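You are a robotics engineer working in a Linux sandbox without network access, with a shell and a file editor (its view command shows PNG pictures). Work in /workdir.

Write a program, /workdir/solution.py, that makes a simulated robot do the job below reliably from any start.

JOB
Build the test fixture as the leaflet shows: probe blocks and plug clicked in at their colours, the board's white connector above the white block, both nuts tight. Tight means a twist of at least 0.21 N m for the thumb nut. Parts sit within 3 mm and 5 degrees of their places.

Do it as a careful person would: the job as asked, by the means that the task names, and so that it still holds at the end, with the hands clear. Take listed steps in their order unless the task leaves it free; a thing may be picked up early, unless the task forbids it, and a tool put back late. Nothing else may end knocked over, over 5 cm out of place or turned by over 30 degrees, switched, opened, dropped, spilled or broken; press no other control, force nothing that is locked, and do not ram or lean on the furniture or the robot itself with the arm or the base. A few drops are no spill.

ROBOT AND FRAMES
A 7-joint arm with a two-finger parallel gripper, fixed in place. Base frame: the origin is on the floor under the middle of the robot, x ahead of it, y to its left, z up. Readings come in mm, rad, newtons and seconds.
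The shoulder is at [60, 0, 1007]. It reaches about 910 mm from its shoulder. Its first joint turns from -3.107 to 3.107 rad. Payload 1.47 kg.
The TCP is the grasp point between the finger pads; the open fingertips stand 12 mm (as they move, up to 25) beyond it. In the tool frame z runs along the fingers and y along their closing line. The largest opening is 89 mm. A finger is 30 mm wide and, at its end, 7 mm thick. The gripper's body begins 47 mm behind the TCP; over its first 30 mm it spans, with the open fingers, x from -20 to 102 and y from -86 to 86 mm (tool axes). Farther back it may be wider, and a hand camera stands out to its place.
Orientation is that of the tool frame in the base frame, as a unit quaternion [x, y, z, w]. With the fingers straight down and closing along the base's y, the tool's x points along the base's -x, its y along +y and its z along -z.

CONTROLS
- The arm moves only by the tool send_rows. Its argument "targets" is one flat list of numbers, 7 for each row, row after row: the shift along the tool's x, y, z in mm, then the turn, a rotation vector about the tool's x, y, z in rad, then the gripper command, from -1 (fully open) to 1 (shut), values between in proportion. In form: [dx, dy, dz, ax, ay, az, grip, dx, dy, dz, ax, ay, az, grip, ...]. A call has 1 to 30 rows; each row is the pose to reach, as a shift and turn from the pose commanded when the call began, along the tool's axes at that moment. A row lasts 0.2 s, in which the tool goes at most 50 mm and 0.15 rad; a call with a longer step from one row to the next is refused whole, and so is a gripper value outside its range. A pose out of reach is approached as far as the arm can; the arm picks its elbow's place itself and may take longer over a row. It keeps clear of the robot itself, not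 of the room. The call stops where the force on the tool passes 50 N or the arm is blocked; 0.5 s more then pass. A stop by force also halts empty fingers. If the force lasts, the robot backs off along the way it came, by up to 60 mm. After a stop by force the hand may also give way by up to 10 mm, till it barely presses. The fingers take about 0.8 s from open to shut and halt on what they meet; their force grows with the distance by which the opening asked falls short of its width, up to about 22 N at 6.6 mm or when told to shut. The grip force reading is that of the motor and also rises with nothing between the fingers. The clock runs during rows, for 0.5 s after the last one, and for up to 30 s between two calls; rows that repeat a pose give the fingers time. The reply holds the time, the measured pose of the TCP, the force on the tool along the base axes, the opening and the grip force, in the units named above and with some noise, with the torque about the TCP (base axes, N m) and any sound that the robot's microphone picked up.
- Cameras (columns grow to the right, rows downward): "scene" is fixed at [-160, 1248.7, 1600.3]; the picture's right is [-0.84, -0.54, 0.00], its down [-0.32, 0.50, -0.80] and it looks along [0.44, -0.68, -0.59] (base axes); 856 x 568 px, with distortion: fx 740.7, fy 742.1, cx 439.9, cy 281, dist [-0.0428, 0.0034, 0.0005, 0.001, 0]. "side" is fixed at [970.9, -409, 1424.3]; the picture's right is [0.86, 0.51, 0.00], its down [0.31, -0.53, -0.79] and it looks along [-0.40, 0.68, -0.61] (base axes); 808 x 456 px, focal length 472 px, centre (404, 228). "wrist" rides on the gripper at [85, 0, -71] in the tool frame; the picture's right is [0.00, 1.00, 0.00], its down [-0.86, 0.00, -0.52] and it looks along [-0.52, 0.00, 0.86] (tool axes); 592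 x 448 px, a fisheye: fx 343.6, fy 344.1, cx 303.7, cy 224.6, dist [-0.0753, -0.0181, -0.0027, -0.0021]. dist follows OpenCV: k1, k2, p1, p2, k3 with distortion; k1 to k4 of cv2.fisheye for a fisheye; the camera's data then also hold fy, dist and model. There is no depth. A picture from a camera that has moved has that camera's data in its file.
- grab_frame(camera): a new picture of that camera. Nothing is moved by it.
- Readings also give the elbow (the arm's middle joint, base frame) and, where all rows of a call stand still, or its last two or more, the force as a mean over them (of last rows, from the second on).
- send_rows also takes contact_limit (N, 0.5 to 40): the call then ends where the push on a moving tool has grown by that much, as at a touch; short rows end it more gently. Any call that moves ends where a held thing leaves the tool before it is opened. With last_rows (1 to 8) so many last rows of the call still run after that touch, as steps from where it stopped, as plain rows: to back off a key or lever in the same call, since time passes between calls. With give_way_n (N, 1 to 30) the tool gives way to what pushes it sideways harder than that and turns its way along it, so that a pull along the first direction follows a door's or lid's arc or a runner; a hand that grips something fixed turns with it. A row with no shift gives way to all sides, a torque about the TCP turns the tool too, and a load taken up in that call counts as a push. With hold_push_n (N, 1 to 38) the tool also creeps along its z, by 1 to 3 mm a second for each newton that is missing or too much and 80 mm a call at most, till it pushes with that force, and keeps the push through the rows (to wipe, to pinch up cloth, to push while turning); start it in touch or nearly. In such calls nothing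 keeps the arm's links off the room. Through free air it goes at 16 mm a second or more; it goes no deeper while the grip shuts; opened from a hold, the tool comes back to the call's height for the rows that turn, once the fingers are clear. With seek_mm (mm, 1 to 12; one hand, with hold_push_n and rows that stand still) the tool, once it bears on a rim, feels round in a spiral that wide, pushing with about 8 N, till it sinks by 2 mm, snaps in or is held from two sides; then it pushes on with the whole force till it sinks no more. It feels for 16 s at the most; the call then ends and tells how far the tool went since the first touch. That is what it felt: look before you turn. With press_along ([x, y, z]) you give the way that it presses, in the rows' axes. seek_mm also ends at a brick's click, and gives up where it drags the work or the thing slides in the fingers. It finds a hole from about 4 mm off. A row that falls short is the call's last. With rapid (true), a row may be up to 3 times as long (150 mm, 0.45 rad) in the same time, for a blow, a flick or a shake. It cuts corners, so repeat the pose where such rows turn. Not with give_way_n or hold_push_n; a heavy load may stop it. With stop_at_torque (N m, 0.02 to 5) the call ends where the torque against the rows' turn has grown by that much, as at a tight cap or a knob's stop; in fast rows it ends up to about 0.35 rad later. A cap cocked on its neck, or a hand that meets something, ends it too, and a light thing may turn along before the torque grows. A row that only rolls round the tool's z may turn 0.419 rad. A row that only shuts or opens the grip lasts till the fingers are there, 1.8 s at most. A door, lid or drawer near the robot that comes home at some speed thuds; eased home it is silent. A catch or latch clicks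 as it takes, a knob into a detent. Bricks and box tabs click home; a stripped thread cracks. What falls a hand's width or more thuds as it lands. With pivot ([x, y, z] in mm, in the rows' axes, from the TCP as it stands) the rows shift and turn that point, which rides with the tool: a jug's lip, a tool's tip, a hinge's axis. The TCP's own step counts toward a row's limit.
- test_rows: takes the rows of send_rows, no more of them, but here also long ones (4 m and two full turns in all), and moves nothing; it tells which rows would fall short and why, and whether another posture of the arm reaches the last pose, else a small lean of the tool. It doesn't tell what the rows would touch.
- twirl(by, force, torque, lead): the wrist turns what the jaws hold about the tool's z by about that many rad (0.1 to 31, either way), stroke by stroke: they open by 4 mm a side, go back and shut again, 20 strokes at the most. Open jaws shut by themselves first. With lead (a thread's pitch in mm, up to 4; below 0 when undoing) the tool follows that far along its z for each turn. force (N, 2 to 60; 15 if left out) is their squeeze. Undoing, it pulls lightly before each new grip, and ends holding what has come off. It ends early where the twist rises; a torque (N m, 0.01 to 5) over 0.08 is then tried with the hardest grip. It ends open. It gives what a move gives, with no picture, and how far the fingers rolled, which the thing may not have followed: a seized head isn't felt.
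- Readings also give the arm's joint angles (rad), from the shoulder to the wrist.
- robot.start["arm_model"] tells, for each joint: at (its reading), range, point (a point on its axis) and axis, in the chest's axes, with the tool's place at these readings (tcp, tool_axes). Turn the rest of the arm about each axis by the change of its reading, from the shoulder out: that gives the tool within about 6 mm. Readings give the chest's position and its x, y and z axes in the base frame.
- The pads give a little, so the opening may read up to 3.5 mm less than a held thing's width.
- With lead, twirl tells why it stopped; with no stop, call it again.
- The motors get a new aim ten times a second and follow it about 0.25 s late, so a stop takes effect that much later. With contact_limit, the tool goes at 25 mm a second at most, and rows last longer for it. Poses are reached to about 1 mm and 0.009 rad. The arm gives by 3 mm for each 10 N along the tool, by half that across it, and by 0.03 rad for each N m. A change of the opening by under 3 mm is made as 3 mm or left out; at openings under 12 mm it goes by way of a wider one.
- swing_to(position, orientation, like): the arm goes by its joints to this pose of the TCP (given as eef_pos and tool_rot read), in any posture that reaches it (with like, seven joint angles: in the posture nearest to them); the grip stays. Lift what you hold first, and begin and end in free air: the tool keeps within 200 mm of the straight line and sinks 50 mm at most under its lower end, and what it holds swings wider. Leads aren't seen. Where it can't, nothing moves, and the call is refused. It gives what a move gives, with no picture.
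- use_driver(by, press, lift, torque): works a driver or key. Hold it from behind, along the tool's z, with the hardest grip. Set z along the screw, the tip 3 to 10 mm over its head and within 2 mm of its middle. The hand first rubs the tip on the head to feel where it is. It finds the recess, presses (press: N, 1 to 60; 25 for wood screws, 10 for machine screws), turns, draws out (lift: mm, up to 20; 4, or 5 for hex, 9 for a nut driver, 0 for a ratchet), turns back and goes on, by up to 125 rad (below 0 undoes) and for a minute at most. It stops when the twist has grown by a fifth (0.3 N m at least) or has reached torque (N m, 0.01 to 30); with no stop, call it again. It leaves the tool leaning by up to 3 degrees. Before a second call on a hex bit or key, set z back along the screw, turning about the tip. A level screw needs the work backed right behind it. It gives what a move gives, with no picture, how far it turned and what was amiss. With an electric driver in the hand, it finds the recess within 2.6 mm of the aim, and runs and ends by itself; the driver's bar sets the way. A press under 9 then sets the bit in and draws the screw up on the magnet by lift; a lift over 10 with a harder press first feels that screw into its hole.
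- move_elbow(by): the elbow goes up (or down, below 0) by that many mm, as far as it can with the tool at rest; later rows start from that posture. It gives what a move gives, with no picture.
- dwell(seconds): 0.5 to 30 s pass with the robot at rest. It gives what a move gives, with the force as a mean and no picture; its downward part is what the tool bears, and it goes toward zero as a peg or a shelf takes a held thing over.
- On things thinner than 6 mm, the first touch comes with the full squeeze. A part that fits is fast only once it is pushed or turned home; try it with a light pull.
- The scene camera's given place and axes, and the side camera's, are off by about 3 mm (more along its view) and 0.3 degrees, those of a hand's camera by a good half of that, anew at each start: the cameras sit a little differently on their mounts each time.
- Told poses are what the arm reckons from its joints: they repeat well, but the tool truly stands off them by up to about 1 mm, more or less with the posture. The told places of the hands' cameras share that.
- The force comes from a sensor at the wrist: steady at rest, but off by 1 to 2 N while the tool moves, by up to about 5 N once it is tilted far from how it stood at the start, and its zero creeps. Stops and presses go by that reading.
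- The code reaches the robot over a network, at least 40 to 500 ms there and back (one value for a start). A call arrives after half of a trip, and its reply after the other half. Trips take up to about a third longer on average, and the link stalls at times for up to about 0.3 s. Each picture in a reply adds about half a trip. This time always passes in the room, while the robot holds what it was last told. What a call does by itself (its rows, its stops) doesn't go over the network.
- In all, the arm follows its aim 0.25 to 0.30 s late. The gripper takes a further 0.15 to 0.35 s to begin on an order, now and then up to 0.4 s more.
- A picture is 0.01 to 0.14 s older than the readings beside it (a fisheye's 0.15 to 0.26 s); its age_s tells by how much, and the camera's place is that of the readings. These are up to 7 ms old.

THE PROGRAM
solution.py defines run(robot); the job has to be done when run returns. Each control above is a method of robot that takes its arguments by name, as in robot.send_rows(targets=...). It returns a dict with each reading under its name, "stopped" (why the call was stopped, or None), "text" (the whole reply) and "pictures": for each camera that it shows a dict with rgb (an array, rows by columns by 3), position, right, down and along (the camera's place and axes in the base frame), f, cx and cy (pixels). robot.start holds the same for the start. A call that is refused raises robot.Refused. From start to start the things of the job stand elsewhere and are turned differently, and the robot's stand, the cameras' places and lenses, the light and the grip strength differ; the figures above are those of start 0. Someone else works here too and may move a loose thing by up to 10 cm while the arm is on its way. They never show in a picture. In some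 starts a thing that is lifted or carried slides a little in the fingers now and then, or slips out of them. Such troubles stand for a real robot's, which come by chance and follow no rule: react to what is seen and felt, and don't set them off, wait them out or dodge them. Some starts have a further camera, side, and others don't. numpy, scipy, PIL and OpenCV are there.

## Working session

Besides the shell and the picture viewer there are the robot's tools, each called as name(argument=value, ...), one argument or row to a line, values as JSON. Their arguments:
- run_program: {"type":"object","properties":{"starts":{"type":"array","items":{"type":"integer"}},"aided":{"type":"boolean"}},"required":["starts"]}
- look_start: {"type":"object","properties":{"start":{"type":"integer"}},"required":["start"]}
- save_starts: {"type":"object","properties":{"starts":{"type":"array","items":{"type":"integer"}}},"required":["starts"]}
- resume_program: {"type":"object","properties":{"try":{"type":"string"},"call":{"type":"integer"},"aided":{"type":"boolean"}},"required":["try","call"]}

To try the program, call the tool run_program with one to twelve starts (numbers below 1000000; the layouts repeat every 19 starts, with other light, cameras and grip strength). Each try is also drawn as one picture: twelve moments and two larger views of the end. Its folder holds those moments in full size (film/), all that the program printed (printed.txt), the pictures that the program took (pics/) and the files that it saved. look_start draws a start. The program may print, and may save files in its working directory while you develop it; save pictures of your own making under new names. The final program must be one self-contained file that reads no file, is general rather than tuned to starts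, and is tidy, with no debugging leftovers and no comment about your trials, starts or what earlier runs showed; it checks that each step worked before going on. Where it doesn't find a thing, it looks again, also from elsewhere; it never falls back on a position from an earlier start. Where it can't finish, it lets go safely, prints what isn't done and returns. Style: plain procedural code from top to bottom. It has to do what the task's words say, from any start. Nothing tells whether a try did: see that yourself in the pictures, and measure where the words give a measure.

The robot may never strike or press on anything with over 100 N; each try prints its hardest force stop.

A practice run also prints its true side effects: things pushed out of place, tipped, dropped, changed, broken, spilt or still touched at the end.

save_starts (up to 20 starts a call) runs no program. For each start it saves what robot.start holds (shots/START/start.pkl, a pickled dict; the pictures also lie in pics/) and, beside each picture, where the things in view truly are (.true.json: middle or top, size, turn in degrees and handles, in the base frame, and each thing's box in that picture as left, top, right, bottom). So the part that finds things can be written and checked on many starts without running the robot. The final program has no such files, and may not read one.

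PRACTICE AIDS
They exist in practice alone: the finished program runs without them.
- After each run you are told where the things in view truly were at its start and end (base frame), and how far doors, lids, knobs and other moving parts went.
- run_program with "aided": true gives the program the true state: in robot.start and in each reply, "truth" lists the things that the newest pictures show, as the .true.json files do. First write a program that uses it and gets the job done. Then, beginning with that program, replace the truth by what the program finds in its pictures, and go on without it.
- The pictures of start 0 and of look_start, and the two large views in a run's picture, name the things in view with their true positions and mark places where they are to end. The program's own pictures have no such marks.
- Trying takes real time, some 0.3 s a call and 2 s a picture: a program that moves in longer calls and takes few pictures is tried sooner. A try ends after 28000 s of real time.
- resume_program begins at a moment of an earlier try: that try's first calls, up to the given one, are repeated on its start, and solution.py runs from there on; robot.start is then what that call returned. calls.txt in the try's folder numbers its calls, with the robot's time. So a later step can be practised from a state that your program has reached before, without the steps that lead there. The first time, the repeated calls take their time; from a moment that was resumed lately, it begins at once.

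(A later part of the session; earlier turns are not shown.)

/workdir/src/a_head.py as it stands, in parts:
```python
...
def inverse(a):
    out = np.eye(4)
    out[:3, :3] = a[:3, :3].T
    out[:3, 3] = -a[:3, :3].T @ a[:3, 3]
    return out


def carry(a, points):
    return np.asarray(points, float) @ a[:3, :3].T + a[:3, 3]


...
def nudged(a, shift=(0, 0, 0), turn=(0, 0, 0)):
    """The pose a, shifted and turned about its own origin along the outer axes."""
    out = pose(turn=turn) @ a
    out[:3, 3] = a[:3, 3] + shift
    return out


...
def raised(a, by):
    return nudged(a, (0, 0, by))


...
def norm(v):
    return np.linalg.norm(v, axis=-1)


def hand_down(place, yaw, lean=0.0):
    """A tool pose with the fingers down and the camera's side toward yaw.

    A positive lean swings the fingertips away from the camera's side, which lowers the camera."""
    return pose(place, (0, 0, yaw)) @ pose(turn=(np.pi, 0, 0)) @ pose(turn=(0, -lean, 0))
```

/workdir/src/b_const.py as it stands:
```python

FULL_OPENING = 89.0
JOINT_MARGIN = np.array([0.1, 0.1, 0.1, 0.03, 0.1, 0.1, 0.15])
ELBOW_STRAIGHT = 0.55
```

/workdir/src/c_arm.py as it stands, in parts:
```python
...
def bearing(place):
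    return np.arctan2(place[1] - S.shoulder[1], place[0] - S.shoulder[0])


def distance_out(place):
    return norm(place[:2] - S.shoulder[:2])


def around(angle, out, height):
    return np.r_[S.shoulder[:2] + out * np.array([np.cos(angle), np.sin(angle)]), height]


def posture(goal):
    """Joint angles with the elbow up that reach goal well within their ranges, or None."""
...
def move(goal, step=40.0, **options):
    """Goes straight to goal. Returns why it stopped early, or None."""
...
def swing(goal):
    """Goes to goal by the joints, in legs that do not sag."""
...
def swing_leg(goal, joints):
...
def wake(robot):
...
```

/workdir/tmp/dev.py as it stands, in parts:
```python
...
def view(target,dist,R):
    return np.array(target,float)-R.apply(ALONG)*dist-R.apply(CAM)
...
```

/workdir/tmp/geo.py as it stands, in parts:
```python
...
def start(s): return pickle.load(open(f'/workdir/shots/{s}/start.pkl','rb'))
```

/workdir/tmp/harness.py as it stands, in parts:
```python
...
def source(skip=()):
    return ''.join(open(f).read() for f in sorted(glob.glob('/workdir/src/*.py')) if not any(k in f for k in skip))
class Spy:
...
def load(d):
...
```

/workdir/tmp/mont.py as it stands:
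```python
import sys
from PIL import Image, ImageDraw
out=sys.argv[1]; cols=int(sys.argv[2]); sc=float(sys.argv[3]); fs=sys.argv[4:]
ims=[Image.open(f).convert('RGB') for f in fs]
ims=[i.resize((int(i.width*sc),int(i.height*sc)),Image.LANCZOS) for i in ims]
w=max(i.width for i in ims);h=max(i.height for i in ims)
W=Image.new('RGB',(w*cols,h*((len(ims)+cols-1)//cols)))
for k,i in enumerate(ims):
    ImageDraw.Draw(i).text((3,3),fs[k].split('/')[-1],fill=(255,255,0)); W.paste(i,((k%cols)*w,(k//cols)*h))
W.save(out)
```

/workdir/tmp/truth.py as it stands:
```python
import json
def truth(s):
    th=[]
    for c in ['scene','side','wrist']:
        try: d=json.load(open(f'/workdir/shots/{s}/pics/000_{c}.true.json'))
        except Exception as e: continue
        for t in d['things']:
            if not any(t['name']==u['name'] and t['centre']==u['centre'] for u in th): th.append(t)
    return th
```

View /workdir/tmp/v.png

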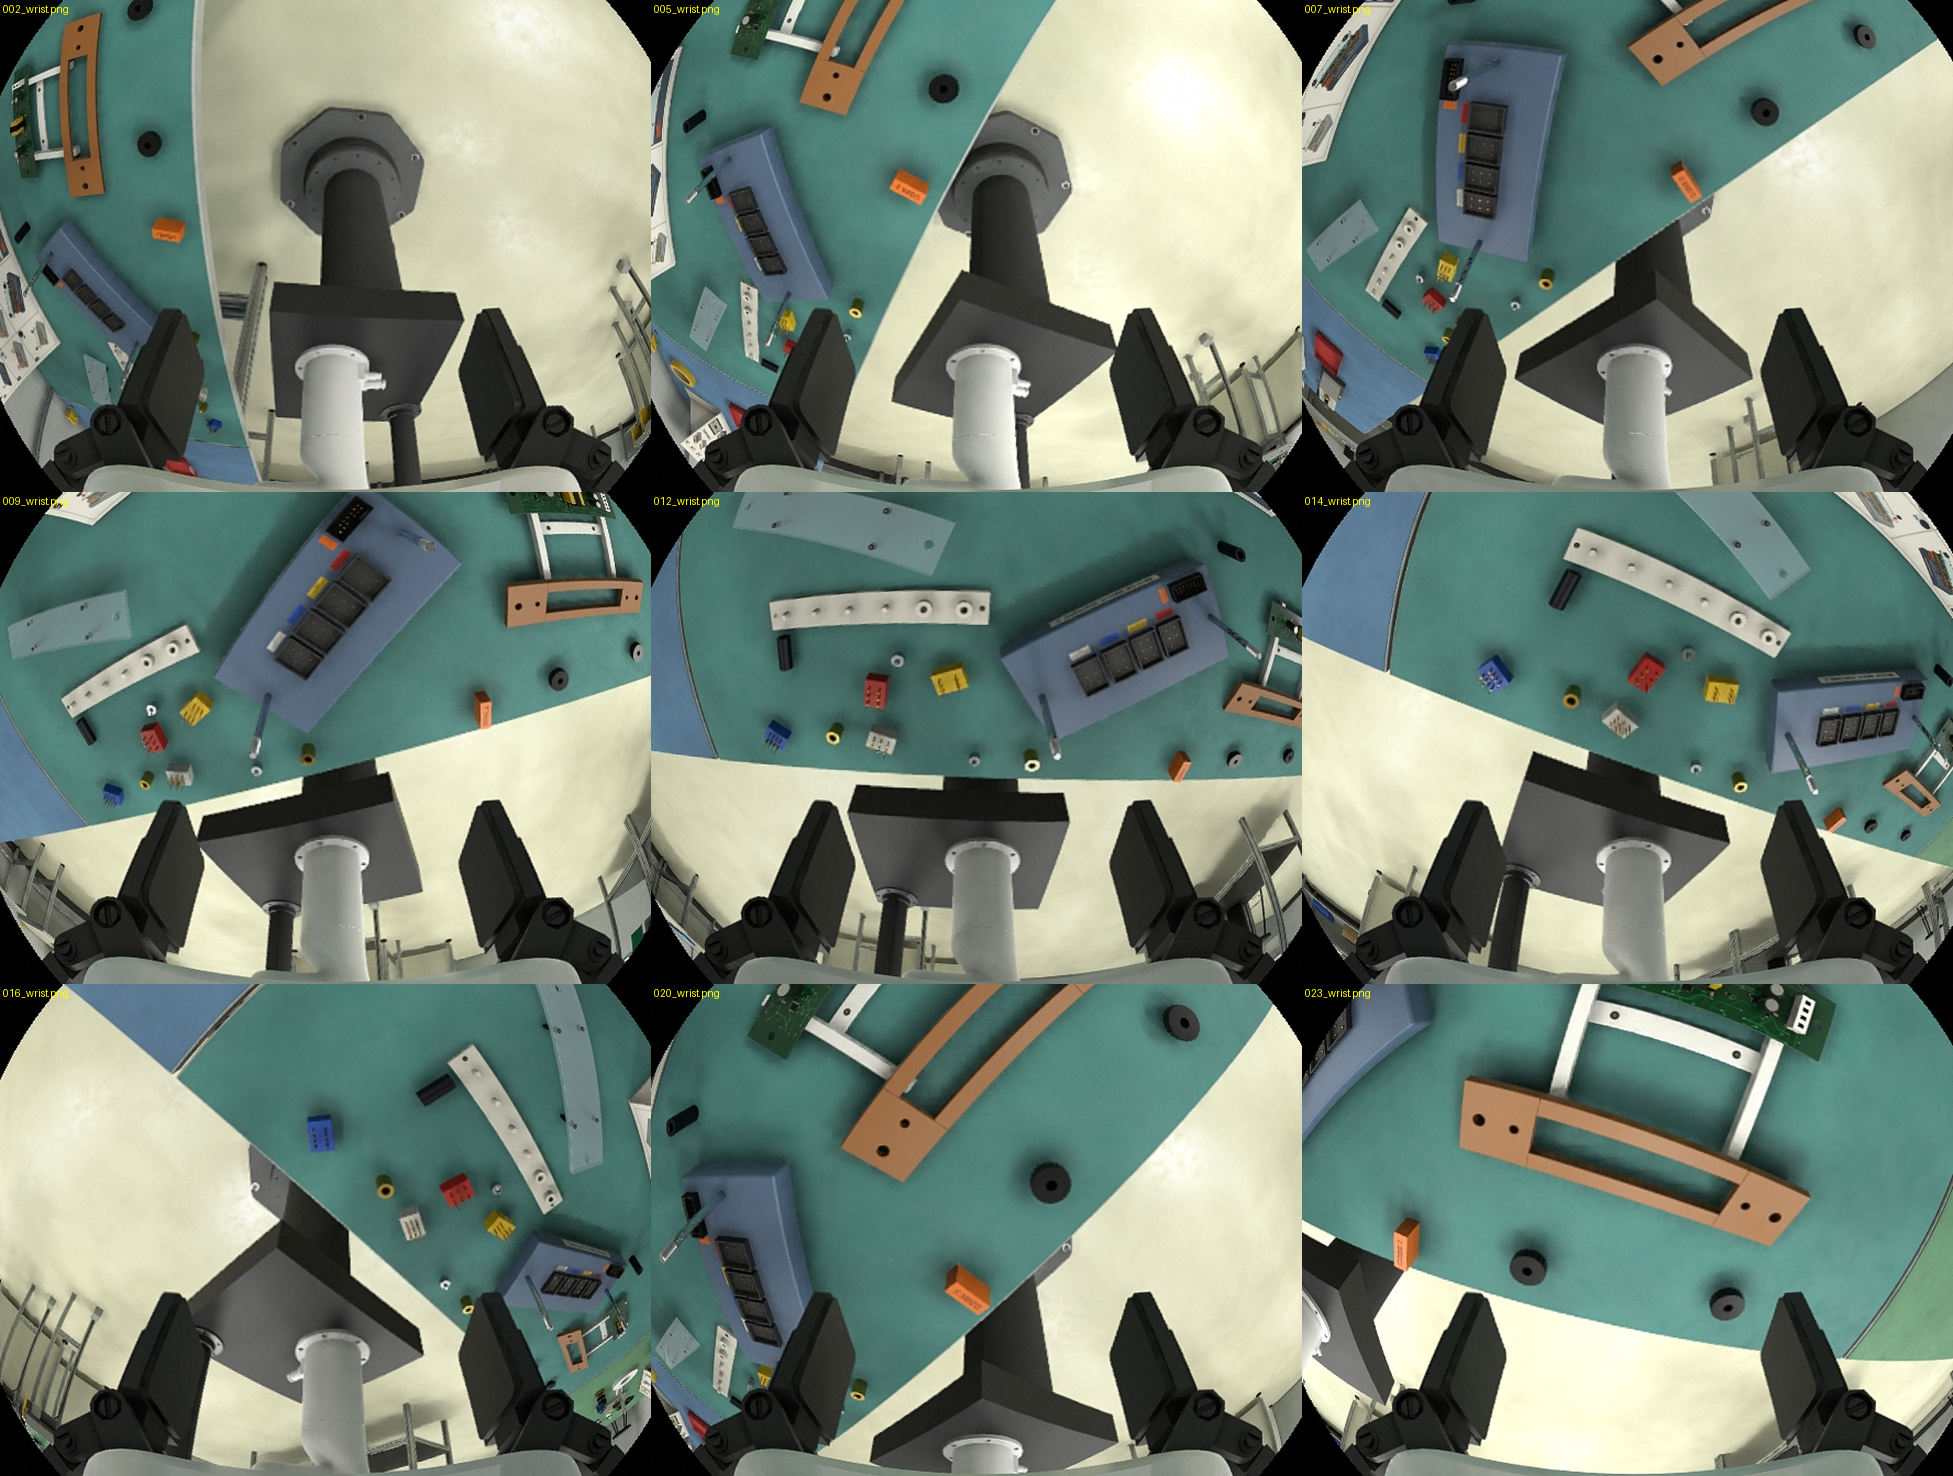

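```bash
cd /workdir
cat > src/d_see.py <<'E'

# ---------------------------------------------------------------- pictures

def view_of(picture):
    """A picture with its camera's data."""
    told = np.eye(4)
    axes = np.transpose([picture["right"], picture["down"], picture["along"]])
    told[:3, :3], told[:3, 3] = Rotation.from_matrix(axes).as_matrix(), picture["position"]
    image = cv2.GaussianBlur(picture["rgb"].astype(np.float32), (0, 0), 0.6)
    return SimpleNamespace(image=image, told=told, on_hand=picture.get("model") == "fisheye",
                           focal=np.array([picture["f"], picture.get("fy", picture["f"])]),
                           centre=np.array([picture["cx"], picture["cy"]]),
                           dist=np.array(picture.get("dist", np.zeros(5)), float),
                           width=S.width, paints={})


def eye(view):
    return view.told @ S.mount_error if view.on_hand else view.told


def project(view, points):
    x, y, z = np.moveaxis(carry(inverse(eye(view)), points), -1, 0)
    k = view.dist
    if view.on_hand:
        r = np.hypot(x, y) + 1e-9
        t = np.arctan2(r, z)
        t2 = np.minimum(t * t, 1.5)
        scale = t * (1 + t2 * (k[0] + t2 * (k[1] + t2 * (k[2] + t2 * k[3])))) / r
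    else:
        z = np.maximum(z, 1.0)
        r2 = np.minimum((x * x + y * y) / (z * z), 1.5)
        scale = (1 + r2 * (k[0] + r2 * k[1])) / z
    return np.stack([x * scale, y * scale], -1) * view.focal + view.centre


def sample(image, pixels, mode=cv2.INTER_LINEAR):
    """The image's values at pixels (any shape), 0 outside it."""
    at = np.asarray(pixels, np.float32)
    flat = at.reshape(-1, at.shape[-2], 2)
    return cv2.remap(image, flat, None, mode).reshape(at.shape[:-1] + image.shape[2:])


def tints(image):
    """Brightness, redness and blueness, as logarithms."""
    red, green, blue = np.moveaxis(np.log(image + 6.0), -1, 0)
    return np.stack([(red + green + blue) / 3, red - green, blue - green], -1)


def teal(tint):
    return (tint[..., 1] < -0.3) & (tint[..., 2] > -0.2) & (tint[..., 2] < 0.13)


def camera_over(place, yaw, lean):
    """The tool pose that puts the camera at place."""
    tool = hand_down((0, 0, 0), yaw, lean)
    return nudged(tool, place - carry(tool, MOUNT[:3, 3]))


def survey_poses(scene):
    """Poses for a look down on all of the mat that is within reach."""
    mat = teal(tints(scene.image)).astype(np.float32)
    spread = np.array([[x, y, 0] for x in range(-90, 91, 30) for y in range(-90, 91, 30)])
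    poses = []
    for out, lean, angles in ((400, -0.45, np.arange(-120, 121, 30)), (640, -0.55, np.arange(120, -121, -20))):
        for angle in np.radians(angles):
            if sample(mat, project(scene, around(angle, out, S.table) + spread)).mean() > 0.12:
                poses.append(camera_over(around(angle, out, S.table + 410), angle, lean))
    return poses

E
cat >> src/b_const.py <<'E'
MOUNT = np.array([[0, -0.8557, -0.5175, 85], [1, 0, 0, 0], [0, -0.5175, 0.8557, -70.1], [0, 0, 0, 1]])
E
python3 - <<'E'
import sys; sys.path.insert(0,'/workdir/tmp')
from harness import *
from truth import truth
exec(source())
for s in list(range(21))+[24,27,38,57]:
    st=pickle.load(open(f'/workdir/shots/{s}/start.pkl','rb')); wake(SimpleNamespace(start=st)); S.table=740; S.mount_error=np.eye(4)
    P=survey_poses(view_of(st['pictures']['scene'])); b=[np.degrees(bearing(t['centre'])) for t in truth(s)]
    print(s,int(min(b)),int(max(b)),[int(round(np.degrees(bearing(p[:3,3])))) for p in P], all(posture(p) is not None for p in P))
E
cat > solution.py <<'E'
import sys; sys.path.insert(0,'/workdir/tmp')
from harness import *
exec(source())
def run(robot):
    robot=Spy(robot); wake(robot); S.table=740; S.mount_error=np.eye(4); things=list(robot.truth)
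    def snap(tag):
        robot.tag=tag; robot.grab_frame(camera='wrist')
        for t in robot.truth:
            if not any(t['name']==u['name'] and norm(np.array(t['centre'])-u['centre'])<3 for u in things): things.append(t)
    for g in survey_poses(view_of(robot.start['pictures']['scene'])):
        swing(g); snap('survey')
    base=[t for t in things if t['name']=='fixture base'][0]; c=np.array(base['centre']); b=bearing(c)
    for dy,lean,z in ((-2.4,-0.1,930),(-1.2,-0.3,960),(0,-0.5,930),(1.2,0,915),(2.4,-0.2,960)):
        try: swing(hand_down([c[0],c[1],z],b+dy,lean)); snap('base')
        except Trouble as e: print('base',dy,e)
    n=0
    for t in list(things):
        if t['name']=='fixture base': continue
        n+=1
        if t['size'][0]<100 and t['tilt']==0 and t['foot_top_z'][0]==740 and (n+int(b*100))%2: continue
        c=np.array(t['centre']); a=bearing(c); r=distance_out(c); big=t['size'][0]>100
        for g in (camera_over(around(a,min(r,740),1020),a,-0.45), hand_down(around(a,min(r,660),915),a+(2.6 if r>600 else 1.3),0)):
            try: swing(g); snap('look '+t['name'])
            except Trouble as e: print(t['name'],e)
E
```

```text
0 -3 78 [30, 60, 100, 80, 60, 40, 20, 0] True
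1 -9 81 [0, 30, 60, 90, 80, 60, 40, 20, 0, -20] True
2 1 86 [0, 30, 60, 90, 100, 80, 60, 40, 20, 0, -20] True
3 -62 29 [-60, -30, 0, 30, 20, 0, -20, -40, -60, -80] True
4 -14 69 [0, 30, 60, 90, 80, 60, 40, 20, 0, -20] True
5 -53 41 [-60, -30, 0, 30, 60, 60, 40, 20, 0, -20, -40, -60, -80] True
6 -49 45 [-60, -30, 0, 30, 60, 60, 40, 20, 0, -20, -40, -60] True
7 31 110 [30, 60, 90, 120, 120, 100, 80, 60, 40, 20] True
8 -58 48 [-60, -30, 0, 30, 60, 40, 20, 0, -20, -40, -60] True
9 3 82 [30, 60, 90, 100, 80, 60, 40, 20, 0] True
10 -61 38 [-60, -30, 0, 30, 60, 40, 20, 0, -20, -40, -60, -80] True
11 -6 74 [0, 30, 60, 90, 80, 60, 40, 20, 0] True
12 8 91 [0, 30, 60, 90, 100, 80, 60, 40, 20, 0, -20] True
13 -67 33 [-60, -30, 0, 30, 60, 40, 20, 0, -20, -40, -60, -80] True
14 -56 44 [-60, -30, 0, 30, 60, 40, 20, 0, -20, -40, -60] True
15 9 83 [0, 30, 60, 90, 100, 80, 60, 40, 20, 0, -20] True
16 0 88 [0, 30, 60, 90, 100, 80, 60, 40, 20, 0, -20] True
17 -3 82 [0, 30, 60, 90, 100, 80, 60, 40, 20, 0, -20] True
18 -49 47 [-60, -30, 0, 30, 60, 40, 20, 0, -20, -40, -60] True
19 -3 79 [0, 30, 60, 100, 80, 60, 40, 20, 0] True
20 -9 81 [0, 30, 60, 90, 80, 60, 40, 20, 0, -20] True
24 -53 41 [-60, -30, 0, 30, 60, 60, 40, 20, 0, -20, -40, -60] True
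27 -58 48 [-60, -30, 0, 30, 60, 40, 20, 0, -20, -40, -60, -80] True
38 -3 78 [30, 60, 90, 80, 60, 40, 20, 0] True
57 -3 79 [0, 30, 60, 100, 80, 60, 40, 20, 0] True
```

run_program(
  starts=[19,20,21,22,23,24,26,27,28,29,30,37],
  aided=true,
)

```text
start 19: the program ran to its end; ended at 108 s after 64 calls; force stops 0; side effects: none; picture: runs/009_start19/film.png
truly, at the start (base frame, mm): fixture base middle [585.0, 359.0, 805.0], turned -3.0 degrees; brown carrier plate middle [754.0, 78.0, 756.0], turned -45.0 degrees; sample board middle [800.0, 177.0, 764.0], turned -45.0 degrees; clear pressure plate middle [436.0, 699.0, 757.0], turned -137.0 degrees; short brass spacer middle [423.0, 554.0, 751.0], turned 25.0 degrees; long black spacer middle [235.0, 506.0, 760.0], turned 98.0 degrees; locating pin middle [369.0, 433.0, 752.0], turned -165.0 degrees; short brass spacer middle [153.0, 478.0, 751.0], turned 83.0 degrees; long black spacer middle [385.0, 233.0, 760.0], turned -157.0 degrees; locating pin middle [303.0, 312.0, 752.0], turned -114.0 degrees; red probe block middle [279.0, 437.0, 759.0], turned -142.0 degrees; yellow probe block middle [417.0, 263.0, 759.0], turned -144.0 degrees; blue probe block middle [243.0, 670.0, 759.0], turned -94.0 degrees; white probe block middle [320.0, 366.0, 759.0], turned 4.0 degrees; orange coding plug middle [546.0, 116.0, 753.0], turned 38.0 degrees; thumb nut middle [668.0, -34.0, 748.0], turned -138.0 degrees
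truly, at the end (base frame, mm): fixture base middle [585.0, 359.0, 805.0], turned -3.0 degrees; brown carrier plate middle [754.0, 78.0, 756.0], turned -45.0 degrees; sample board middle [800.0, 177.0, 764.0], turned -45.0 degrees; clear pressure plate middle [436.0, 699.0, 757.0], turned -137.0 degrees; short brass spacer middle [423.0, 554.0, 751.0], turned 25.0 degrees; long black spacer middle [235.0, 506.0, 760.0], turned 98.0 degrees; locating pin middle [369.0, 433.0, 752.0], turned -165.0 degrees; short brass spacer middle [153.0, 478.0, 751.0], turned 83.0 degrees; long black spacer middle [385.0, 233.0, 760.0], turned -157.0 degrees; locating pin middle [303.0, 312.0, 752.0], turned -114.0 degrees; red probe block middle [279.0, 437.0, 759.0], turned -142.0 degrees; yellow probe block middle [417.0, 263.0, 759.0], turned -144.0 degrees; blue probe block middle [243.0, 670.0, 759.0], turned -94.0 degrees; white probe block middle [320.0, 366.0, 759.0], turned 4.0 degrees; orange coding plug middle [546.0, 116.0, 753.0], turned 38.0 degrees; thumb nut middle [668.0, -34.0, 748.0], turned -138.0 degrees

start 20: the program ran to its end; ended at 93 s after 66 calls; force stops 0; side effects: none; picture: runs/009_start20/film.png
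truly, at the start (base frame, mm): fixture base middle [549.0, 269.0, 805.0], turned -136.0 degrees; brown carrier plate middle [682.0, -107.0, 744.0], turned -35.0 degrees; sample board middle [800.0, 36.0, 764.0], turned -45.0 degrees; clear pressure plate middle [450.0, 589.0, 757.0], turned -58.0 degrees; short brass spacer middle [241.0, 580.0, 751.0], turned 141.0 degrees; long black spacer middle [133.0, 474.0, 760.0], turned 122.0 degrees; locating pin middle [676.0, 124.0, 752.0], turned -57.0 degrees; short brass spacer middle [193.0, 392.0, 751.0], turned -102.0 degrees; long black spacer middle [418.0, 274.0, 760.0], turned -32.0 degrees; locating pin middle [281.0, 303.0, 752.0], turned 26.0 degrees; red probe block middle [284.0, 371.0, 759.0], turned 100.0 degrees; yellow probe block middle [387.0, 192.0, 759.0], turned -38.0 degrees; blue probe block middle [247.0, 411.0, 759.0], turned -12.0 degrees; white probe block middle [352.0, 129.0, 759.0], turned 0.0 degrees; orange coding plug middle [611.0, 171.0, 753.0], turned 144.0 degrees; thumb nut middle [526.0, -14.0, 748.0], turned 52.0 degrees
truly, at the end (base frame, mm): fixture base middle [549.0, 269.0, 805.0], turned -136.0 degrees; brown carrier plate middle [682.0, -107.0, 744.0], turned -35.0 degrees; sample board middle [800.0, 36.0, 764.0], turned -45.0 degrees; clear pressure plate middle [450.0, 589.0, 757.0], turned -58.0 degrees; short brass spacer middle [241.0, 580.0, 751.0], turned 141.0 degrees; long black spacer middle [133.0, 474.0, 760.0], turned 122.0 degrees; locating pin middle [676.0, 124.0, 752.0], turned -57.0 degrees; short brass spacer middle [193.0, 392.0, 751.0], turned -102.0 degrees; long black spacer middle [418.0, 274.0, 760.0], turned -32.0 degrees; locating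 pin middle [281.0, 303.0, 752.0], turned 26.0 degrees; red probe block middle [284.0, 371.0, 759.0], turned 100.0 degrees; yellow probe block middle [387.0, 192.0, 759.0], turned -38.0 degrees; blue probe block middle [247.0, 411.0, 759.0], turned -12.0 degrees; white probe block middle [352.0, 129.0, 759.0], turned 0.0 degrees; orange coding plug middle [611.0, 171.0, 753.0], turned 144.0 degrees; thumb nut middle [526.0, -14.0, 748.0], turned 52.0 degrees

start 21: the program ran to its end; ended at 102 s after 66 calls; force stops 0; side effects: none; picture: runs/009_start21/film.png
truly, at the start (base frame, mm): fixture base middle [525.0, 343.0, 805.0], turned 73.0 degrees; brown carrier plate middle [665.0, 114.0, 756.0], turned -45.0 degrees; sample board middle [757.0, 225.0, 758.0], turned 34.0 degrees; clear pressure plate middle [326.0, 633.0, 757.0], turned -45.0 degrees; short brass spacer middle [154.0, 596.0, 751.0], turned 78.0 degrees; long black spacer middle [427.0, 654.0, 760.0], turned 41.0 degrees; locating pin middle [307.0, 440.0, 752.0], turned 102.0 degrees; short brass spacer middle [230.0, 391.0, 751.0], turned -71.0 degrees; long black spacer middle [242.0, 280.0, 760.0], turned 144.0 degrees; locating pin middle [143.0, 637.0, 752.0], turned -170.0 degrees; red probe block middle [135.0, 427.0, 759.0], turned -67.0 degrees; yellow probe block middle [270.0, 338.0, 759.0], turned 60.0 degrees; blue probe block middle [96.0, 671.0, 759.0], turned 102.0 degrees; white probe block middle [354.0, 413.0, 759.0], turned -33.0 degrees; orange coding plug middle [440.0, 137.0, 753.0], turned 123.0 degrees; thumb nut middle [571.0, 13.0, 748.0], turned -2.0 degrees
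truly, at the end (base frame, mm): fixture base middle [525.0, 343.0, 805.0], turned 73.0 degrees; brown carrier plate middle [665.0, 114.0, 756.0], turned -45.0 degrees; sample board middle [757.0, 225.0, 758.0], turned 34.0 degrees; clear pressure plate middle [326.0, 633.0, 757.0], turned -45.0 degrees; short brass spacer middle [154.0, 596.0, 751.0], turned 78.0 degrees; long black spacer middle [427.0, 654.0, 760.0], turned 41.0 degrees; locating pin middle [307.0, 440.0, 752.0], turned 102.0 degrees; short brass spacer middle [230.0, 391.0, 751.0], turned -71.0 degrees; long black spacer middle [242.0, 280.0, 760.0], turned 144.0 degrees; locating pin middle [143.0, 637.0, 752.0], turned -170.0 degrees; red probe block middle [135.0, 427.0, 759.0], turned -67.0 degrees; yellow probe block middle [270.0, 338.0, 759.0], turned 60.0 degrees; blue probe block middle [96.0, 671.0, 759.0], turned 102.0 degrees; white probe block middle [354.0, 413.0, 759.0], turned -33.0 degrees; orange coding plug middle [440.0, 137.0, 753.0], turned 123.0 degrees; thumb nut middle [571.0, 13.0, 748.0], turned -2.0 degrees

start 22: the program crashed; ended at 0 s after 1 calls; force stops 0; side effects: none; picture: runs/009_start22/film.png
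truly, at the start (base frame, mm): fixture base middle [473.0, -259.0, 805.0], turned 97.0 degrees; brown carrier plate middle [436.0, -538.0, 756.0], turned -93.0 degrees; sample board middle [590.0, -550.0, 760.0], turned -106.0 degrees; clear pressure plate middle [613.0, 47.0, 757.0], turned 82.0 degrees; short brass spacer middle [445.0, 216.0, 751.0], turned 31.0 degrees; long black spacer middle [281.0, -248.0, 760.0], turned -6.0 degrees; locating pin middle [344.0, -366.0, 752.0], turned 130.0 degrees; short brass spacer middle [599.0, -161.0, 751.0], turned -34.0 degrees; long black spacer middle [492.0, 54.0, 766.0], turned 169.0 degrees; locating pin middle [511.0, 232.0, 752.0], turned -158.0 degrees; red probe block middle [415.0, -75.0, 759.0], turned -27.0 degrees; yellow probe block middle [345.0, -210.0, 759.0], turned 71.0 degrees; blue probe block middle [343.0, 129.0, 759.0], turned 116.0 degrees; white probe block middle [349.0, -47.0, 759.0], turned 11.0 degrees; orange coding plug middle [307.0, -478.0, 753.0], turned 130.0 degrees; thumb nut middle [363.0, -589.0, 748.0], turned -89.0 degrees
truly, at the end (base frame, mm): fixture base middle [473.0, -259.0, 805.0], turned 97.0 degrees; brown carrier plate middle [436.0, -538.0, 756.0], turned -93.0 degrees; sample board middle [590.0, -550.0, 760.0], turned -106.0 degrees; clear pressure plate middle [613.0, 47.0, 757.0], turned 82.0 degrees; short brass spacer middle [445.0, 216.0, 751.0], turned 31.0 degrees; long black spacer middle [281.0, -248.0, 760.0], turned -6.0 degrees; locating pin middle [344.0, -366.0, 752.0], turned 130.0 degrees; short brass spacer middle [599.0, -161.0, 751.0], turned -34.0 degrees; long black spacer middle [492.0, 54.0, 766.0], turned 169.0 degrees; locating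 pin middle [511.0, 232.0, 752.0], turned -158.0 degrees; red probe block middle [415.0, -75.0, 759.0], turned -27.0 degrees; yellow probe block middle [345.0, -210.0, 759.0], turned 71.0 degrees; blue probe block middle [343.0, 129.0, 759.0], turned 116.0 degrees; white probe block middle [349.0, -47.0, 759.0], turned 11.0 degrees; orange coding plug middle [307.0, -478.0, 753.0], turned 130.0 degrees; thumb nut middle [363.0, -589.0, 748.0], turned -89.0 degrees
Traceback (most recent call last):
  File "<string>", line 198, in swing_leg
  File "/workdir/tmp/harness.py", line 11, in call
    r=f(**kw); s.n+=1
Refused: it found no way there; nothing moved

During handling of the above exception, another exception occurred:

Traceback (most recent call last):
  File "solution.py", line 11, in run
    swing(g); snap('survey')
    ~~~~~^^^
  File "<string>", line 193, in swing
  File "<string>", line 201, in swing_leg
<run_path>.Trouble: a swing was refused: it found no way there; nothing moved

start 23: the program ran to its end; ended at 111 s after 66 calls; force stops 0; side effects: none; picture: runs/009_start23/film.png
truly, at the start (base frame, mm): fixture base middle [650.0, 69.0, 805.0], turned 44.0 degrees; brown carrier plate middle [807.0, -98.0, 756.0], turned -45.0 degrees; sample board middle [892.0, 29.0, 758.0], turned -133.0 degrees; clear pressure plate middle [461.0, 403.0, 757.0], turned -49.0 degrees; short brass spacer middle [639.0, 322.0, 751.0], turned -105.0 degrees; long black spacer middle [589.0, 252.0, 760.0], turned -127.0 degrees; locating pin middle [677.0, 246.0, 752.0], turned -82.0 degrees; short brass spacer middle [612.0, 352.0, 751.0], turned 106.0 degrees; long black spacer middle [327.0, 284.0, 760.0], turned -48.0 degrees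; locating pin middle [531.0, 93.0, 752.0], turned 56.0 degrees; red probe block middle [308.0, 203.0, 759.0], turned 173.0 degrees; yellow probe block middle [386.0, 170.0, 759.0], turned 151.0 degrees; blue probe block middle [201.0, 381.0, 759.0], turned 17.0 degrees; white probe block middle [411.0, 266.0, 759.0], turned -49.0 degrees; orange coding plug middle [656.0, -149.0, 753.0], turned -19.0 degrees; thumb nut middle [712.0, -98.0, 748.0], turned -133.0 degrees
truly, at the end (base frame, mm): fixture base middle [650.0, 69.0, 805.0], turned 44.0 degrees; brown carrier plate middle [807.0, -98.0, 756.0], turned -45.0 degrees; sample board middle [892.0, 29.0, 758.0], turned -133.0 degrees; clear pressure plate middle [461.0, 403.0, 757.0], turned -49.0 degrees; short brass spacer middle [639.0, 322.0, 751.0], turned -105.0 degrees; long black spacer middle [589.0, 252.0, 760.0], turned -127.0 degrees; locating pin middle [677.0, 246.0, 752.0], turned -82.0 degrees; short brass spacer middle [612.0, 352.0, 751.0], turned 106.0 degrees; long black spacer middle [327.0, 284.0, 760.0], turned -48.0 degrees; locating pin middle [531.0, 93.0, 752.0], turned 56.0 degrees; red probe block middle [308.0, 203.0, 759.0], turned 173.0 degrees; yellow probe block middle [386.0, 170.0, 759.0], turned 151.0 degrees; blue probe block middle [201.0, 381.0, 759.0], turned 17.0 degrees; white probe block middle [411.0, 266.0, 759.0], turned -49.0 degrees; orange coding plug middle [656.0, -149.0, 753.0], turned -19.0 degrees; thumb nut middle [712.0, -98.0, 748.0], turned -133.0 degrees

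start 24: the program crashed; ended at 0 s after 1 calls; force stops 0; side effects: none; picture: runs/009_start24/film.png
truly, at the start (base frame, mm): fixture base middle [506.0, -100.0, 805.0], turned -90.0 degrees; brown carrier plate middle [451.0, -390.0, 756.0], turned -90.0 degrees; sample board middle [541.0, -390.0, 764.0], turned -90.0 degrees; clear pressure plate middle [712.0, 236.0, 757.0], turned 0.0 degrees; short brass spacer middle [519.0, 178.0, 748.0], turned -84.0 degrees; long black spacer middle [288.0, -48.0, 760.0], turned -64.0 degrees; locating pin middle [339.0, 235.0, 752.0], turned 73.0 degrees; short brass spacer middle [314.0, -109.0, 751.0], turned -11.0 degrees; long black spacer middle [377.0, -114.0, 760.0], turned 107.0 degrees; locating pin middle [604.0, -145.0, 752.0], turned -123.0 degrees; red probe block middle [541.0, 250.0, 759.0], turned 21.0 degrees; yellow probe block middle [421.0, 100.0, 759.0], turned 163.0 degrees; blue probe block middle [403.0, 303.0, 759.0], turned 95.0 degrees; white probe block middle [294.0, 173.0, 759.0], turned -46.0 degrees; orange coding plug middle [297.0, -316.0, 753.0], turned -36.0 degrees; thumb nut middle [324.0, -230.0, 748.0], turned -2.0 degrees
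truly, at the end (base frame, mm): fixture base middle [506.0, -100.0, 805.0], turned -90.0 degrees; brown carrier plate middle [451.0, -390.0, 756.0], turned -90.0 degrees; sample board middle [541.0, -390.0, 764.0], turned -90.0 degrees; clear pressure plate middle [712.0, 236.0, 757.0], turned 0.0 degrees; short brass spacer middle [519.0, 178.0, 748.0], turned -84.0 degrees; long black spacer middle [288.0, -48.0, 760.0], turned -64.0 degrees; locating pin middle [339.0, 235.0, 752.0], turned 73.0 degrees; short brass spacer middle [314.0, -109.0, 751.0], turned -11.0 degrees; long black spacer middle [377.0, -114.0, 760.0], turned 107.0 degrees; locating pin middle [604.0, -145.0, 752.0], turned -123.0 degrees; red probe block middle [541.0, 250.0, 759.0], turned 21.0 degrees; yellow probe block middle [421.0, 100.0, 759.0], turned 163.0 degrees; blue probe block middle [403.0, 303.0, 759.0], turned 95.0 degrees; white probe block middle [294.0, 173.0, 759.0], turned -46.0 degrees; orange coding plug middle [297.0, -316.0, 753.0], turned -36.0 degrees; thumb nut middle [324.0, -230.0, 748.0], turned -2.0 degrees
Traceback (most recent call last):
  File "<string>", line 198, in swing_leg
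  File "/workdir/tmp/harness.py", line 11, in call
    r=f(**kw); s.n+=1
Refused: it found no way there; nothing moved

During handling of the above exception, another exception occurred:

Traceback (most recent call last):
  File "solution.py", line 11, in run
    swing(g); snap('survey')
    ~~~~~^^^
  File "<string>", line 193, in swing
  File "<string>", line 201, in swing_leg
<run_path>.Trouble: a swing was refused: it found no way there; nothing moved

start 26: the program crashed; ended at 7 s after 7 calls; force stops 0; side effects: none; picture: runs/009_start26/film.png
truly, at the start (base frame, mm): fixture base middle [300.0, 506.0, 805.0], turned 0.0 degrees; brown carrier plate middle [570.0, 485.0, 756.0], turned 0.0 degrees; sample board middle [539.0, 601.0, 758.0], turned 17.0 degrees; clear pressure plate middle [0.0, 740.0, 757.0], turned -92.0 degrees; short brass spacer middle [81.0, 497.0, 757.0], turned 145.0 degrees; long black spacer middle [-9.0, 376.0, 760.0], turned -134.0 degrees; locating pin middle [182.0, 390.0, 752.0], turned -162.0 degrees; short brass spacer middle [67.0, 590.0, 751.0], turned 47.0 degrees; long black spacer middle [-67.0, 560.0, 760.0], turned 71.0 degrees; locating pin middle [274.0, 664.0, 752.0], turned -180.0 degrees; red probe block middle [-65.0, 328.0, 759.0], turned 22.0 degrees; yellow probe block middle [213.0, 317.0, 759.0], turned -119.0 degrees; blue probe block middle [54.0, 408.0, 759.0], turned 17.0 degrees; white probe block middle [30.0, 308.0, 759.0], turned -124.0 degrees; orange coding plug middle [535.0, 308.0, 753.0], turned 105.0 degrees; thumb nut middle [641.0, 354.0, 748.0], turned -46.0 degrees
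truly, at the end (base frame, mm): fixture base middle [300.0, 506.0, 805.0], turned 0.0 degrees; brown carrier plate middle [570.0, 485.0, 756.0], turned 0.0 degrees; sample board middle [539.0, 601.0, 758.0], turned 17.0 degrees; clear pressure plate middle [0.0, 740.0, 757.0], turned -92.0 degrees; short brass spacer middle [81.0, 497.0, 757.0], turned 145.0 degrees; long black spacer middle [-9.0, 376.0, 760.0], turned -134.0 degrees; locating pin middle [182.0, 390.0, 752.0], turned -162.0 degrees; short brass spacer middle [67.0, 590.0, 751.0], turned 47.0 degrees; long black spacer middle [-67.0, 560.0, 760.0], turned 71.0 degrees; locating pin middle [274.0, 664.0, 752.0], turned -180.0 degrees; red probe block middle [-65.0, 328.0, 759.0], turned 22.0 degrees; yellow probe block middle [213.0, 317.0, 759.0], turned -119.0 degrees; blue probe block middle [54.0, 408.0, 759.0], turned 17.0 degrees; white probe block middle [30.0, 308.0, 759.0], turned -124.0 degrees; orange coding plug middle [535.0, 308.0, 753.0], turned 105.0 degrees; thumb nut middle [641.0, 354.0, 748.0], turned -46.0 degrees
Traceback (most recent call last):
  File "<string>", line 198, in swing_leg
  File "/workdir/tmp/harness.py", line 11, in call
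    r=f(**kw); s.n+=1
Refused: it found no way there; nothing moved

During handling of the above exception, another exception occurred:

Traceback (most recent call last):
  File "solution.py", line 11, in run
    swing(g); snap('survey')
    ~~~~~^^^
  File "<string>", line 193, in swing
  File "<string>", line 201, in swing_leg
<run_path>.Trouble: a swing was refused: it found no way there; nothing moved

start 27: the program crashed; ended at 0 s after 1 calls; force stops 0; side effects: none; picture: runs/009_start27/film.png
truly, at the start (base frame, mm): fixture base middle [456.0, -135.0, 805.0], turned 124.0 degrees; brown carrier plate middle [406.0, -440.0, 752.0], turned -93.0 degrees; sample board middle [541.0, -440.0, 764.0], turned -90.0 degrees; clear pressure plate middle [590.0, 174.0, 757.0], turned -111.0 degrees; short brass spacer middle [323.0, 198.0, 751.0], turned -12.0 degrees; long black spacer middle [434.0, 250.0, 748.0], turned 85.0 degrees; locating pin middle [292.0, 22.0, 752.0], turned -22.0 degrees; short brass spacer middle [292.0, -49.0, 751.0], turned -172.0 degrees; long black spacer middle [605.0, -249.0, 760.0], turned 57.0 degrees; locating pin middle [424.0, 108.0, 752.0], turned 91.0 degrees; red probe block middle [384.0, 137.0, 759.0], turned -99.0 degrees; yellow probe block middle [401.0, 52.0, 759.0], turned 20.0 degrees; blue probe block middle [314.0, 291.0, 759.0], turned 143.0 degrees; white probe block middle [316.0, 136.0, 759.0], turned -20.0 degrees; orange coding plug middle [288.0, -271.0, 753.0], turned -6.0 degrees; thumb nut middle [300.0, -385.0, 748.0], turned 76.0 degrees
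truly, at the end (base frame, mm): fixture base middle [456.0, -135.0, 805.0], turned 124.0 degrees; brown carrier plate middle [406.0, -440.0, 752.0], turned -93.0 degrees; sample board middle [541.0, -440.0, 764.0], turned -90.0 degrees; clear pressure plate middle [590.0, 174.0, 757.0], turned -111.0 degrees; short brass spacer middle [323.0, 198.0, 751.0], turned -12.0 degrees; long black spacer middle [434.0, 250.0, 748.0], turned 85.0 degrees; locating pin middle [292.0, 22.0, 752.0], turned -22.0 degrees; short brass spacer middle [292.0, -49.0, 751.0], turned -172.0 degrees; long black spacer middle [605.0, -249.0, 760.0], turned 57.0 degrees; locating pin middle [424.0, 108.0, 752.0], turned 91.0 degrees; red probe block middle [384.0, 137.0, 759.0], turned -99.0 degrees; yellow probe block middle [401.0, 52.0, 759.0], turned 20.0 degrees; blue probe block middle [314.0, 291.0, 759.0], turned 143.0 degrees; white probe block middle [316.0, 136.0, 759.0], turned -20.0 degrees; orange coding plug middle [288.0, -271.0, 753.0], turned -6.0 degrees; thumb nut middle [300.0, -385.0, 748.0], turned 76.0 degrees
Traceback (most recent call last):
  File "<string>", line 198, in swing_leg
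  File "/workdir/tmp/harness.py", line 11, in call
    r=f(**kw); s.n+=1
Refused: it found no way there; nothing moved

During handling of the above exception, another exception occurred:

Traceback (most recent call last):
  File "solution.py", line 11, in run
    swing(g); snap('survey')
    ~~~~~^^^
  File "<string>", line 193, in swing
  File "<string>", line 201, in swing_leg
<run_path>.Trouble: a swing was refused: it found no way there; nothing moved

start 28: the program ran to its end; ended at 120 s after 66 calls; force stops 0; side effects: none; picture: runs/009_start28/film.png
truly, at the start (base frame, mm): fixture base middle [570.0, 358.0, 805.0], turned -45.0 degrees; brown carrier plate middle [736.0, 114.0, 756.0], turned -45.0 degrees; sample board middle [845.0, 179.0, 761.0], turned -78.0 degrees; clear pressure plate middle [353.0, 704.0, 757.0], turned 109.0 degrees; short brass spacer middle [216.0, 643.0, 751.0], turned 63.0 degrees; long black spacer middle [324.0, 333.0, 760.0], turned 40.0 degrees; locating pin middle [138.0, 617.0, 752.0], turned -164.0 degrees; short brass spacer middle [398.0, 332.0, 751.0], turned -166.0 degrees; long black spacer middle [505.0, 260.0, 760.0], turned -109.0 degrees; locating pin middle [482.0, 221.0, 752.0], turned 38.0 degrees; red probe block middle [363.0, 384.0, 759.0], turned -84.0 degrees; yellow probe block middle [313.0, 446.0, 759.0], turned -43.0 degrees; blue probe block middle [225.0, 472.0, 759.0], turned 64.0 degrees; white probe block middle [253.0, 410.0, 759.0], turned 119.0 degrees; orange coding plug middle [583.0, 197.0, 753.0], turned 78.0 degrees; thumb nut middle [602.0, 35.0, 748.0], turned 98.0 degrees
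truly, at the end (base frame, mm): fixture base middle [570.0, 358.0, 805.0], turned -45.0 degrees; brown carrier plate middle [736.0, 114.0, 756.0], turned -45.0 degrees; sample board middle [845.0, 179.0, 761.0], turned -78.0 degrees; clear pressure plate middle [353.0, 704.0, 757.0], turned 109.0 degrees; short brass spacer middle [216.0, 643.0, 751.0], turned 63.0 degrees; long black spacer middle [324.0, 333.0, 760.0], turned 40.0 degrees; locating pin middle [138.0, 617.0, 752.0], turned -164.0 degrees; short brass spacer middle [398.0, 332.0, 751.0], turned -166.0 degrees; long black spacer middle [505.0, 260.0, 760.0], turned -109.0 degrees; locating pin middle [482.0, 221.0, 752.0], turned 38.0 degrees; red probe block middle [363.0, 384.0, 759.0], turned -84.0 degrees; yellow probe block middle [313.0, 446.0, 759.0], turned -43.0 degrees; blue probe block middle [225.0, 472.0, 759.0], turned 64.0 degrees; white probe block middle [253.0, 410.0, 759.0], turned 119.0 degrees; orange coding plug middle [583.0, 197.0, 753.0], turned 78.0 degrees; thumb nut middle [602.0, 35.0, 748.0], turned 98.0 degrees

start 29: the program crashed; ended at 0 s after 1 calls; force stops 0; side effects: none; picture: runs/009_start29/film.png
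truly, at the start (base frame, mm): fixture base middle [478.0, -228.0, 805.0], turned 145.0 degrees; brown carrier plate middle [435.0, -507.0, 756.0], turned -86.0 degrees; sample board middle [541.0, -490.0, 764.0], turned -90.0 degrees; clear pressure plate middle [597.0, 107.0, 757.0], turned 82.0 degrees; short brass spacer middle [469.0, 256.0, 751.0], turned 45.0 degrees; long black spacer middle [408.0, 53.0, 760.0], turned -146.0 degrees; locating pin middle [471.0, -24.0, 758.0], turned 180.0 degrees; short brass spacer middle [350.0, 66.0, 751.0], turned -2.0 degrees; long black spacer middle [644.0, -122.0, 760.0], turned 157.0 degrees; locating pin middle [407.0, 280.0, 752.0], turned -66.0 degrees; red probe block middle [394.0, 116.0, 759.0], turned -5.0 degrees; yellow probe block middle [342.0, -48.0, 759.0], turned 122.0 degrees; blue probe block middle [514.0, 267.0, 759.0], turned -14.0 degrees; white probe block middle [298.0, 29.0, 759.0], turned -152.0 degrees; orange coding plug middle [309.0, -465.0, 753.0], turned 18.0 degrees; thumb nut middle [356.0, -525.0, 748.0], turned -57.0 degrees
truly, at the end (base frame, mm): fixture base middle [478.0, -228.0, 805.0], turned 145.0 degrees; brown carrier plate middle [435.0, -507.0, 756.0], turned -86.0 degrees; sample board middle [541.0, -490.0, 764.0], turned -90.0 degrees; clear pressure plate middle [597.0, 107.0, 757.0], turned 82.0 degrees; short brass spacer middle [469.0, 256.0, 751.0], turned 45.0 degrees; long black spacer middle [408.0, 53.0, 760.0], turned -146.0 degrees; locating pin middle [471.0, -24.0, 758.0], turned 180.0 degrees; short brass spacer middle [350.0, 66.0, 751.0], turned -2.0 degrees; long black spacer middle [644.0, -122.0, 760.0], turned 157.0 degrees; locating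 pin middle [407.0, 280.0, 752.0], turned -66.0 degrees; red probe block middle [394.0, 116.0, 759.0], turned -5.0 degrees; yellow probe block middle [342.0, -48.0, 759.0], turned 122.0 degrees; blue probe block middle [514.0, 267.0, 759.0], turned -14.0 degrees; white probe block middle [298.0, 29.0, 759.0], turned -152.0 degrees; orange coding plug middle [309.0, -465.0, 753.0], turned 18.0 degrees; thumb nut middle [356.0, -525.0, 748.0], turned -57.0 degrees
Traceback (most recent call last):
  File "<string>", line 198, in swing_leg
  File "/workdir/tmp/harness.py", line 11, in call
    r=f(**kw); s.n+=1
Refused: it found no way there; nothing moved

During handling of the above exception, another exception occurred:

Traceback (most recent call last):
  File "solution.py", line 11, in run
    swing(g); snap('survey')
    ~~~~~^^^
  File "<string>", line 193, in swing
  File "<string>", line 201, in swing_leg
<run_path>.Trouble: a swing was refused: it found no way there; nothing moved

start 30: the program ran to its end; ended at 101 s after 66 calls; force stops 0; side effects: none; picture: runs/009_start30/film.png
truly, at the start (base frame, mm): fixture base middle [498.0, 190.0, 805.0], turned 36.0 degrees; brown carrier plate middle [681.0, 41.0, 752.0], turned -55.0 degrees; sample board middle [800.0, 107.0, 764.0], turned -45.0 degrees; clear pressure plate middle [462.0, 499.0, 757.0], turned 147.0 degrees; short brass spacer middle [205.0, 469.0, 751.0], turned -108.0 degrees; long black spacer middle [216.0, 561.0, 760.0], turned -139.0 degrees; locating pin middle [230.0, 595.0, 752.0], turned 133.0 degrees; short brass spacer middle [280.0, 649.0, 751.0], turned -23.0 degrees; long black spacer middle [507.0, 575.0, 760.0], turned 47.0 degrees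; locating pin middle [345.0, 365.0, 752.0], turned -160.0 degrees; red probe block middle [232.0, 379.0, 759.0], turned -87.0 degrees; yellow probe block middle [460.0, 335.0, 759.0], turned -37.0 degrees; blue probe block middle [311.0, 420.0, 759.0], turned 78.0 degrees; white probe block middle [372.0, 306.0, 759.0], turned -165.0 degrees; orange coding plug middle [565.0, 11.0, 753.0], turned -151.0 degrees; thumb nut middle [602.0, -59.0, 748.0], turned 147.0 degrees
truly, at the end (base frame, mm): fixture base middle [498.0, 190.0, 805.0], turned 36.0 degrees; brown carrier plate middle [681.0, 41.0, 752.0], turned -55.0 degrees; sample board middle [800.0, 107.0, 764.0], turned -45.0 degrees; clear pressure plate middle [462.0, 499.0, 757.0], turned 147.0 degrees; short brass spacer middle [205.0, 469.0, 751.0], turned -108.0 degrees; long black spacer middle [216.0, 561.0, 760.0], turned -139.0 degrees; locating pin middle [230.0, 595.0, 752.0], turned 133.0 degrees; short brass spacer middle [280.0, 649.0, 751.0], turned -23.0 degrees; long black spacer middle [507.0, 575.0, 760.0], turned 47.0 degrees; locating pin middle [345.0, 365.0, 752.0], turned -160.0 degrees; red probe block middle [232.0, 379.0, 759.0], turned -87.0 degrees; yellow probe block middle [460.0, 335.0, 759.0], turned -37.0 degrees; blue probe block middle [311.0, 420.0, 759.0], turned 78.0 degrees; white probe block middle [372.0, 306.0, 759.0], turned -165.0 degrees; orange coding plug middle [565.0, 11.0, 753.0], turned -151.0 degrees; thumb nut middle [602.0, -59.0, 748.0], turned 147.0 degrees

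start 37: the program crashed; ended at 0 s after 1 calls; force stops 0; side effects: none; picture: runs/009_start37/film.png
truly, at the start (base frame, mm): fixture base middle [387.0, -141.0, 805.0], turned 8.0 degrees; brown carrier plate middle [424.0, -408.0, 754.0], turned -92.0 degrees; sample board middle [573.0, -375.0, 760.0], turned 119.0 degrees; clear pressure plate middle [581.0, 268.0, 757.0], turned 88.0 degrees; short brass spacer middle [450.0, 357.0, 751.0], turned -53.0 degrees; long black spacer middle [662.0, -142.0, 760.0], turned -173.0 degrees; locating pin middle [564.0, -110.0, 752.0], turned 166.0 degrees; short brass spacer middle [484.0, -29.0, 751.0], turned 91.0 degrees; long black spacer middle [657.0, 190.0, 760.0], turned -173.0 degrees; locating pin middle [617.0, 108.0, 752.0], turned 127.0 degrees; red probe block middle [426.0, 265.0, 759.0], turned 123.0 degrees; yellow probe block middle [362.0, 3.0, 759.0], turned -44.0 degrees; blue probe block middle [337.0, 300.0, 759.0], turned 81.0 degrees; white probe block middle [329.0, 81.0, 759.0], turned -26.0 degrees; orange coding plug middle [291.0, -269.0, 753.0], turned 141.0 degrees; thumb nut middle [351.0, -305.0, 748.0], turned 27.0 degrees
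truly, at the end (base frame, mm): fixture base middle [387.0, -141.0, 805.0], turned 8.0 degrees; brown carrier plate middle [424.0, -408.0, 754.0], turned -92.0 degrees; sample board middle [573.0, -375.0, 760.0], turned 119.0 degrees; clear pressure plate middle [581.0, 268.0, 757.0], turned 88.0 degrees; short brass spacer middle [450.0, 357.0, 751.0], turned -53.0 degrees; long black spacer middle [662.0, -142.0, 760.0], turned -173.0 degrees; locating pin middle [564.0, -110.0, 752.0], turned 166.0 degrees; short brass spacer middle [484.0, -29.0, 751.0], turned 91.0 degrees; long black spacer middle [657.0, 190.0, 760.0], turned -173.0 degrees; locating pin middle [617.0, 108.0, 752.0], turned 127.0 degrees; red probe block middle [426.0, 265.0, 759.0], turned 123.0 degrees; yellow probe block middle [362.0, 3.0, 759.0], turned -44.0 degrees; blue probe block middle [337.0, 300.0, 759.0], turned 81.0 degrees; white probe block middle [329.0, 81.0, 759.0], turned -26.0 degrees; orange coding plug middle [291.0, -269.0, 753.0], turned 141.0 degrees; thumb nut middle [351.0, -305.0, 748.0], turned 27.0 degrees
Traceback (most recent call last):
  File "<string>", line 198, in swing_leg
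  File "/workdir/tmp/harness.py", line 11, in call
    r=f(**kw); s.n+=1
Refused: it found no way there; nothing moved

During handling of the above exception, another exception occurred:

Traceback (most recent call last):
  File "solution.py", line 11, in run
    swing(g); snap('survey')
    ~~~~~^^^
  File "<string>", line 193, in swing
  File "<string>", line 201, in swing_leg
<run_path>.Trouble: a swing was refused: it found no way there; nothing moved
```

```bash
cd /workdir; cat > solution.py <<'E'
import sys; sys.path.insert(0,'/workdir/tmp')
from harness import *
exec(source())
def run(robot):
    robot=Spy(robot); wake(robot); S.table=740; S.mount_error=np.eye(4)
    def t(g,tag):
        q=posture(g)
        try: swing_leg(g,q); print(tag,'ok',q,S.joints,S.reply['elbow'])
        except Trouble as e:
            print(tag,'REF',q,e); r=move(g); print('    rows',r,gap(g,S.tool)[0],S.joints,S.reply['elbow'])
    t(hand_down(around(-0.3,520,1030),-0.3,0),'home')
    for h in (-60,-30,0,120):
        a=np.radians(h)
        t(hand_down(around(a,520,1030),a,0),'home%d'%h)
        t(camera_over(around(a,400,1150),a,-0.45),'surv%d'%h)
        if h<100:
            t(hand_down(around(a,300,945),a+1.5,0),'r300')
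            t(hand_down(around(a,225,945),a-1.5,0),'r225')
            print('   down',move(raised(S.aim,-110)),S.joints,gap(S.aim,S.tool)[0]); move(raised(S.aim,110))
        else: t(hand_down(around(a,360,945),a+1.5,0),'r360')
E
```

```text
(no output)
```

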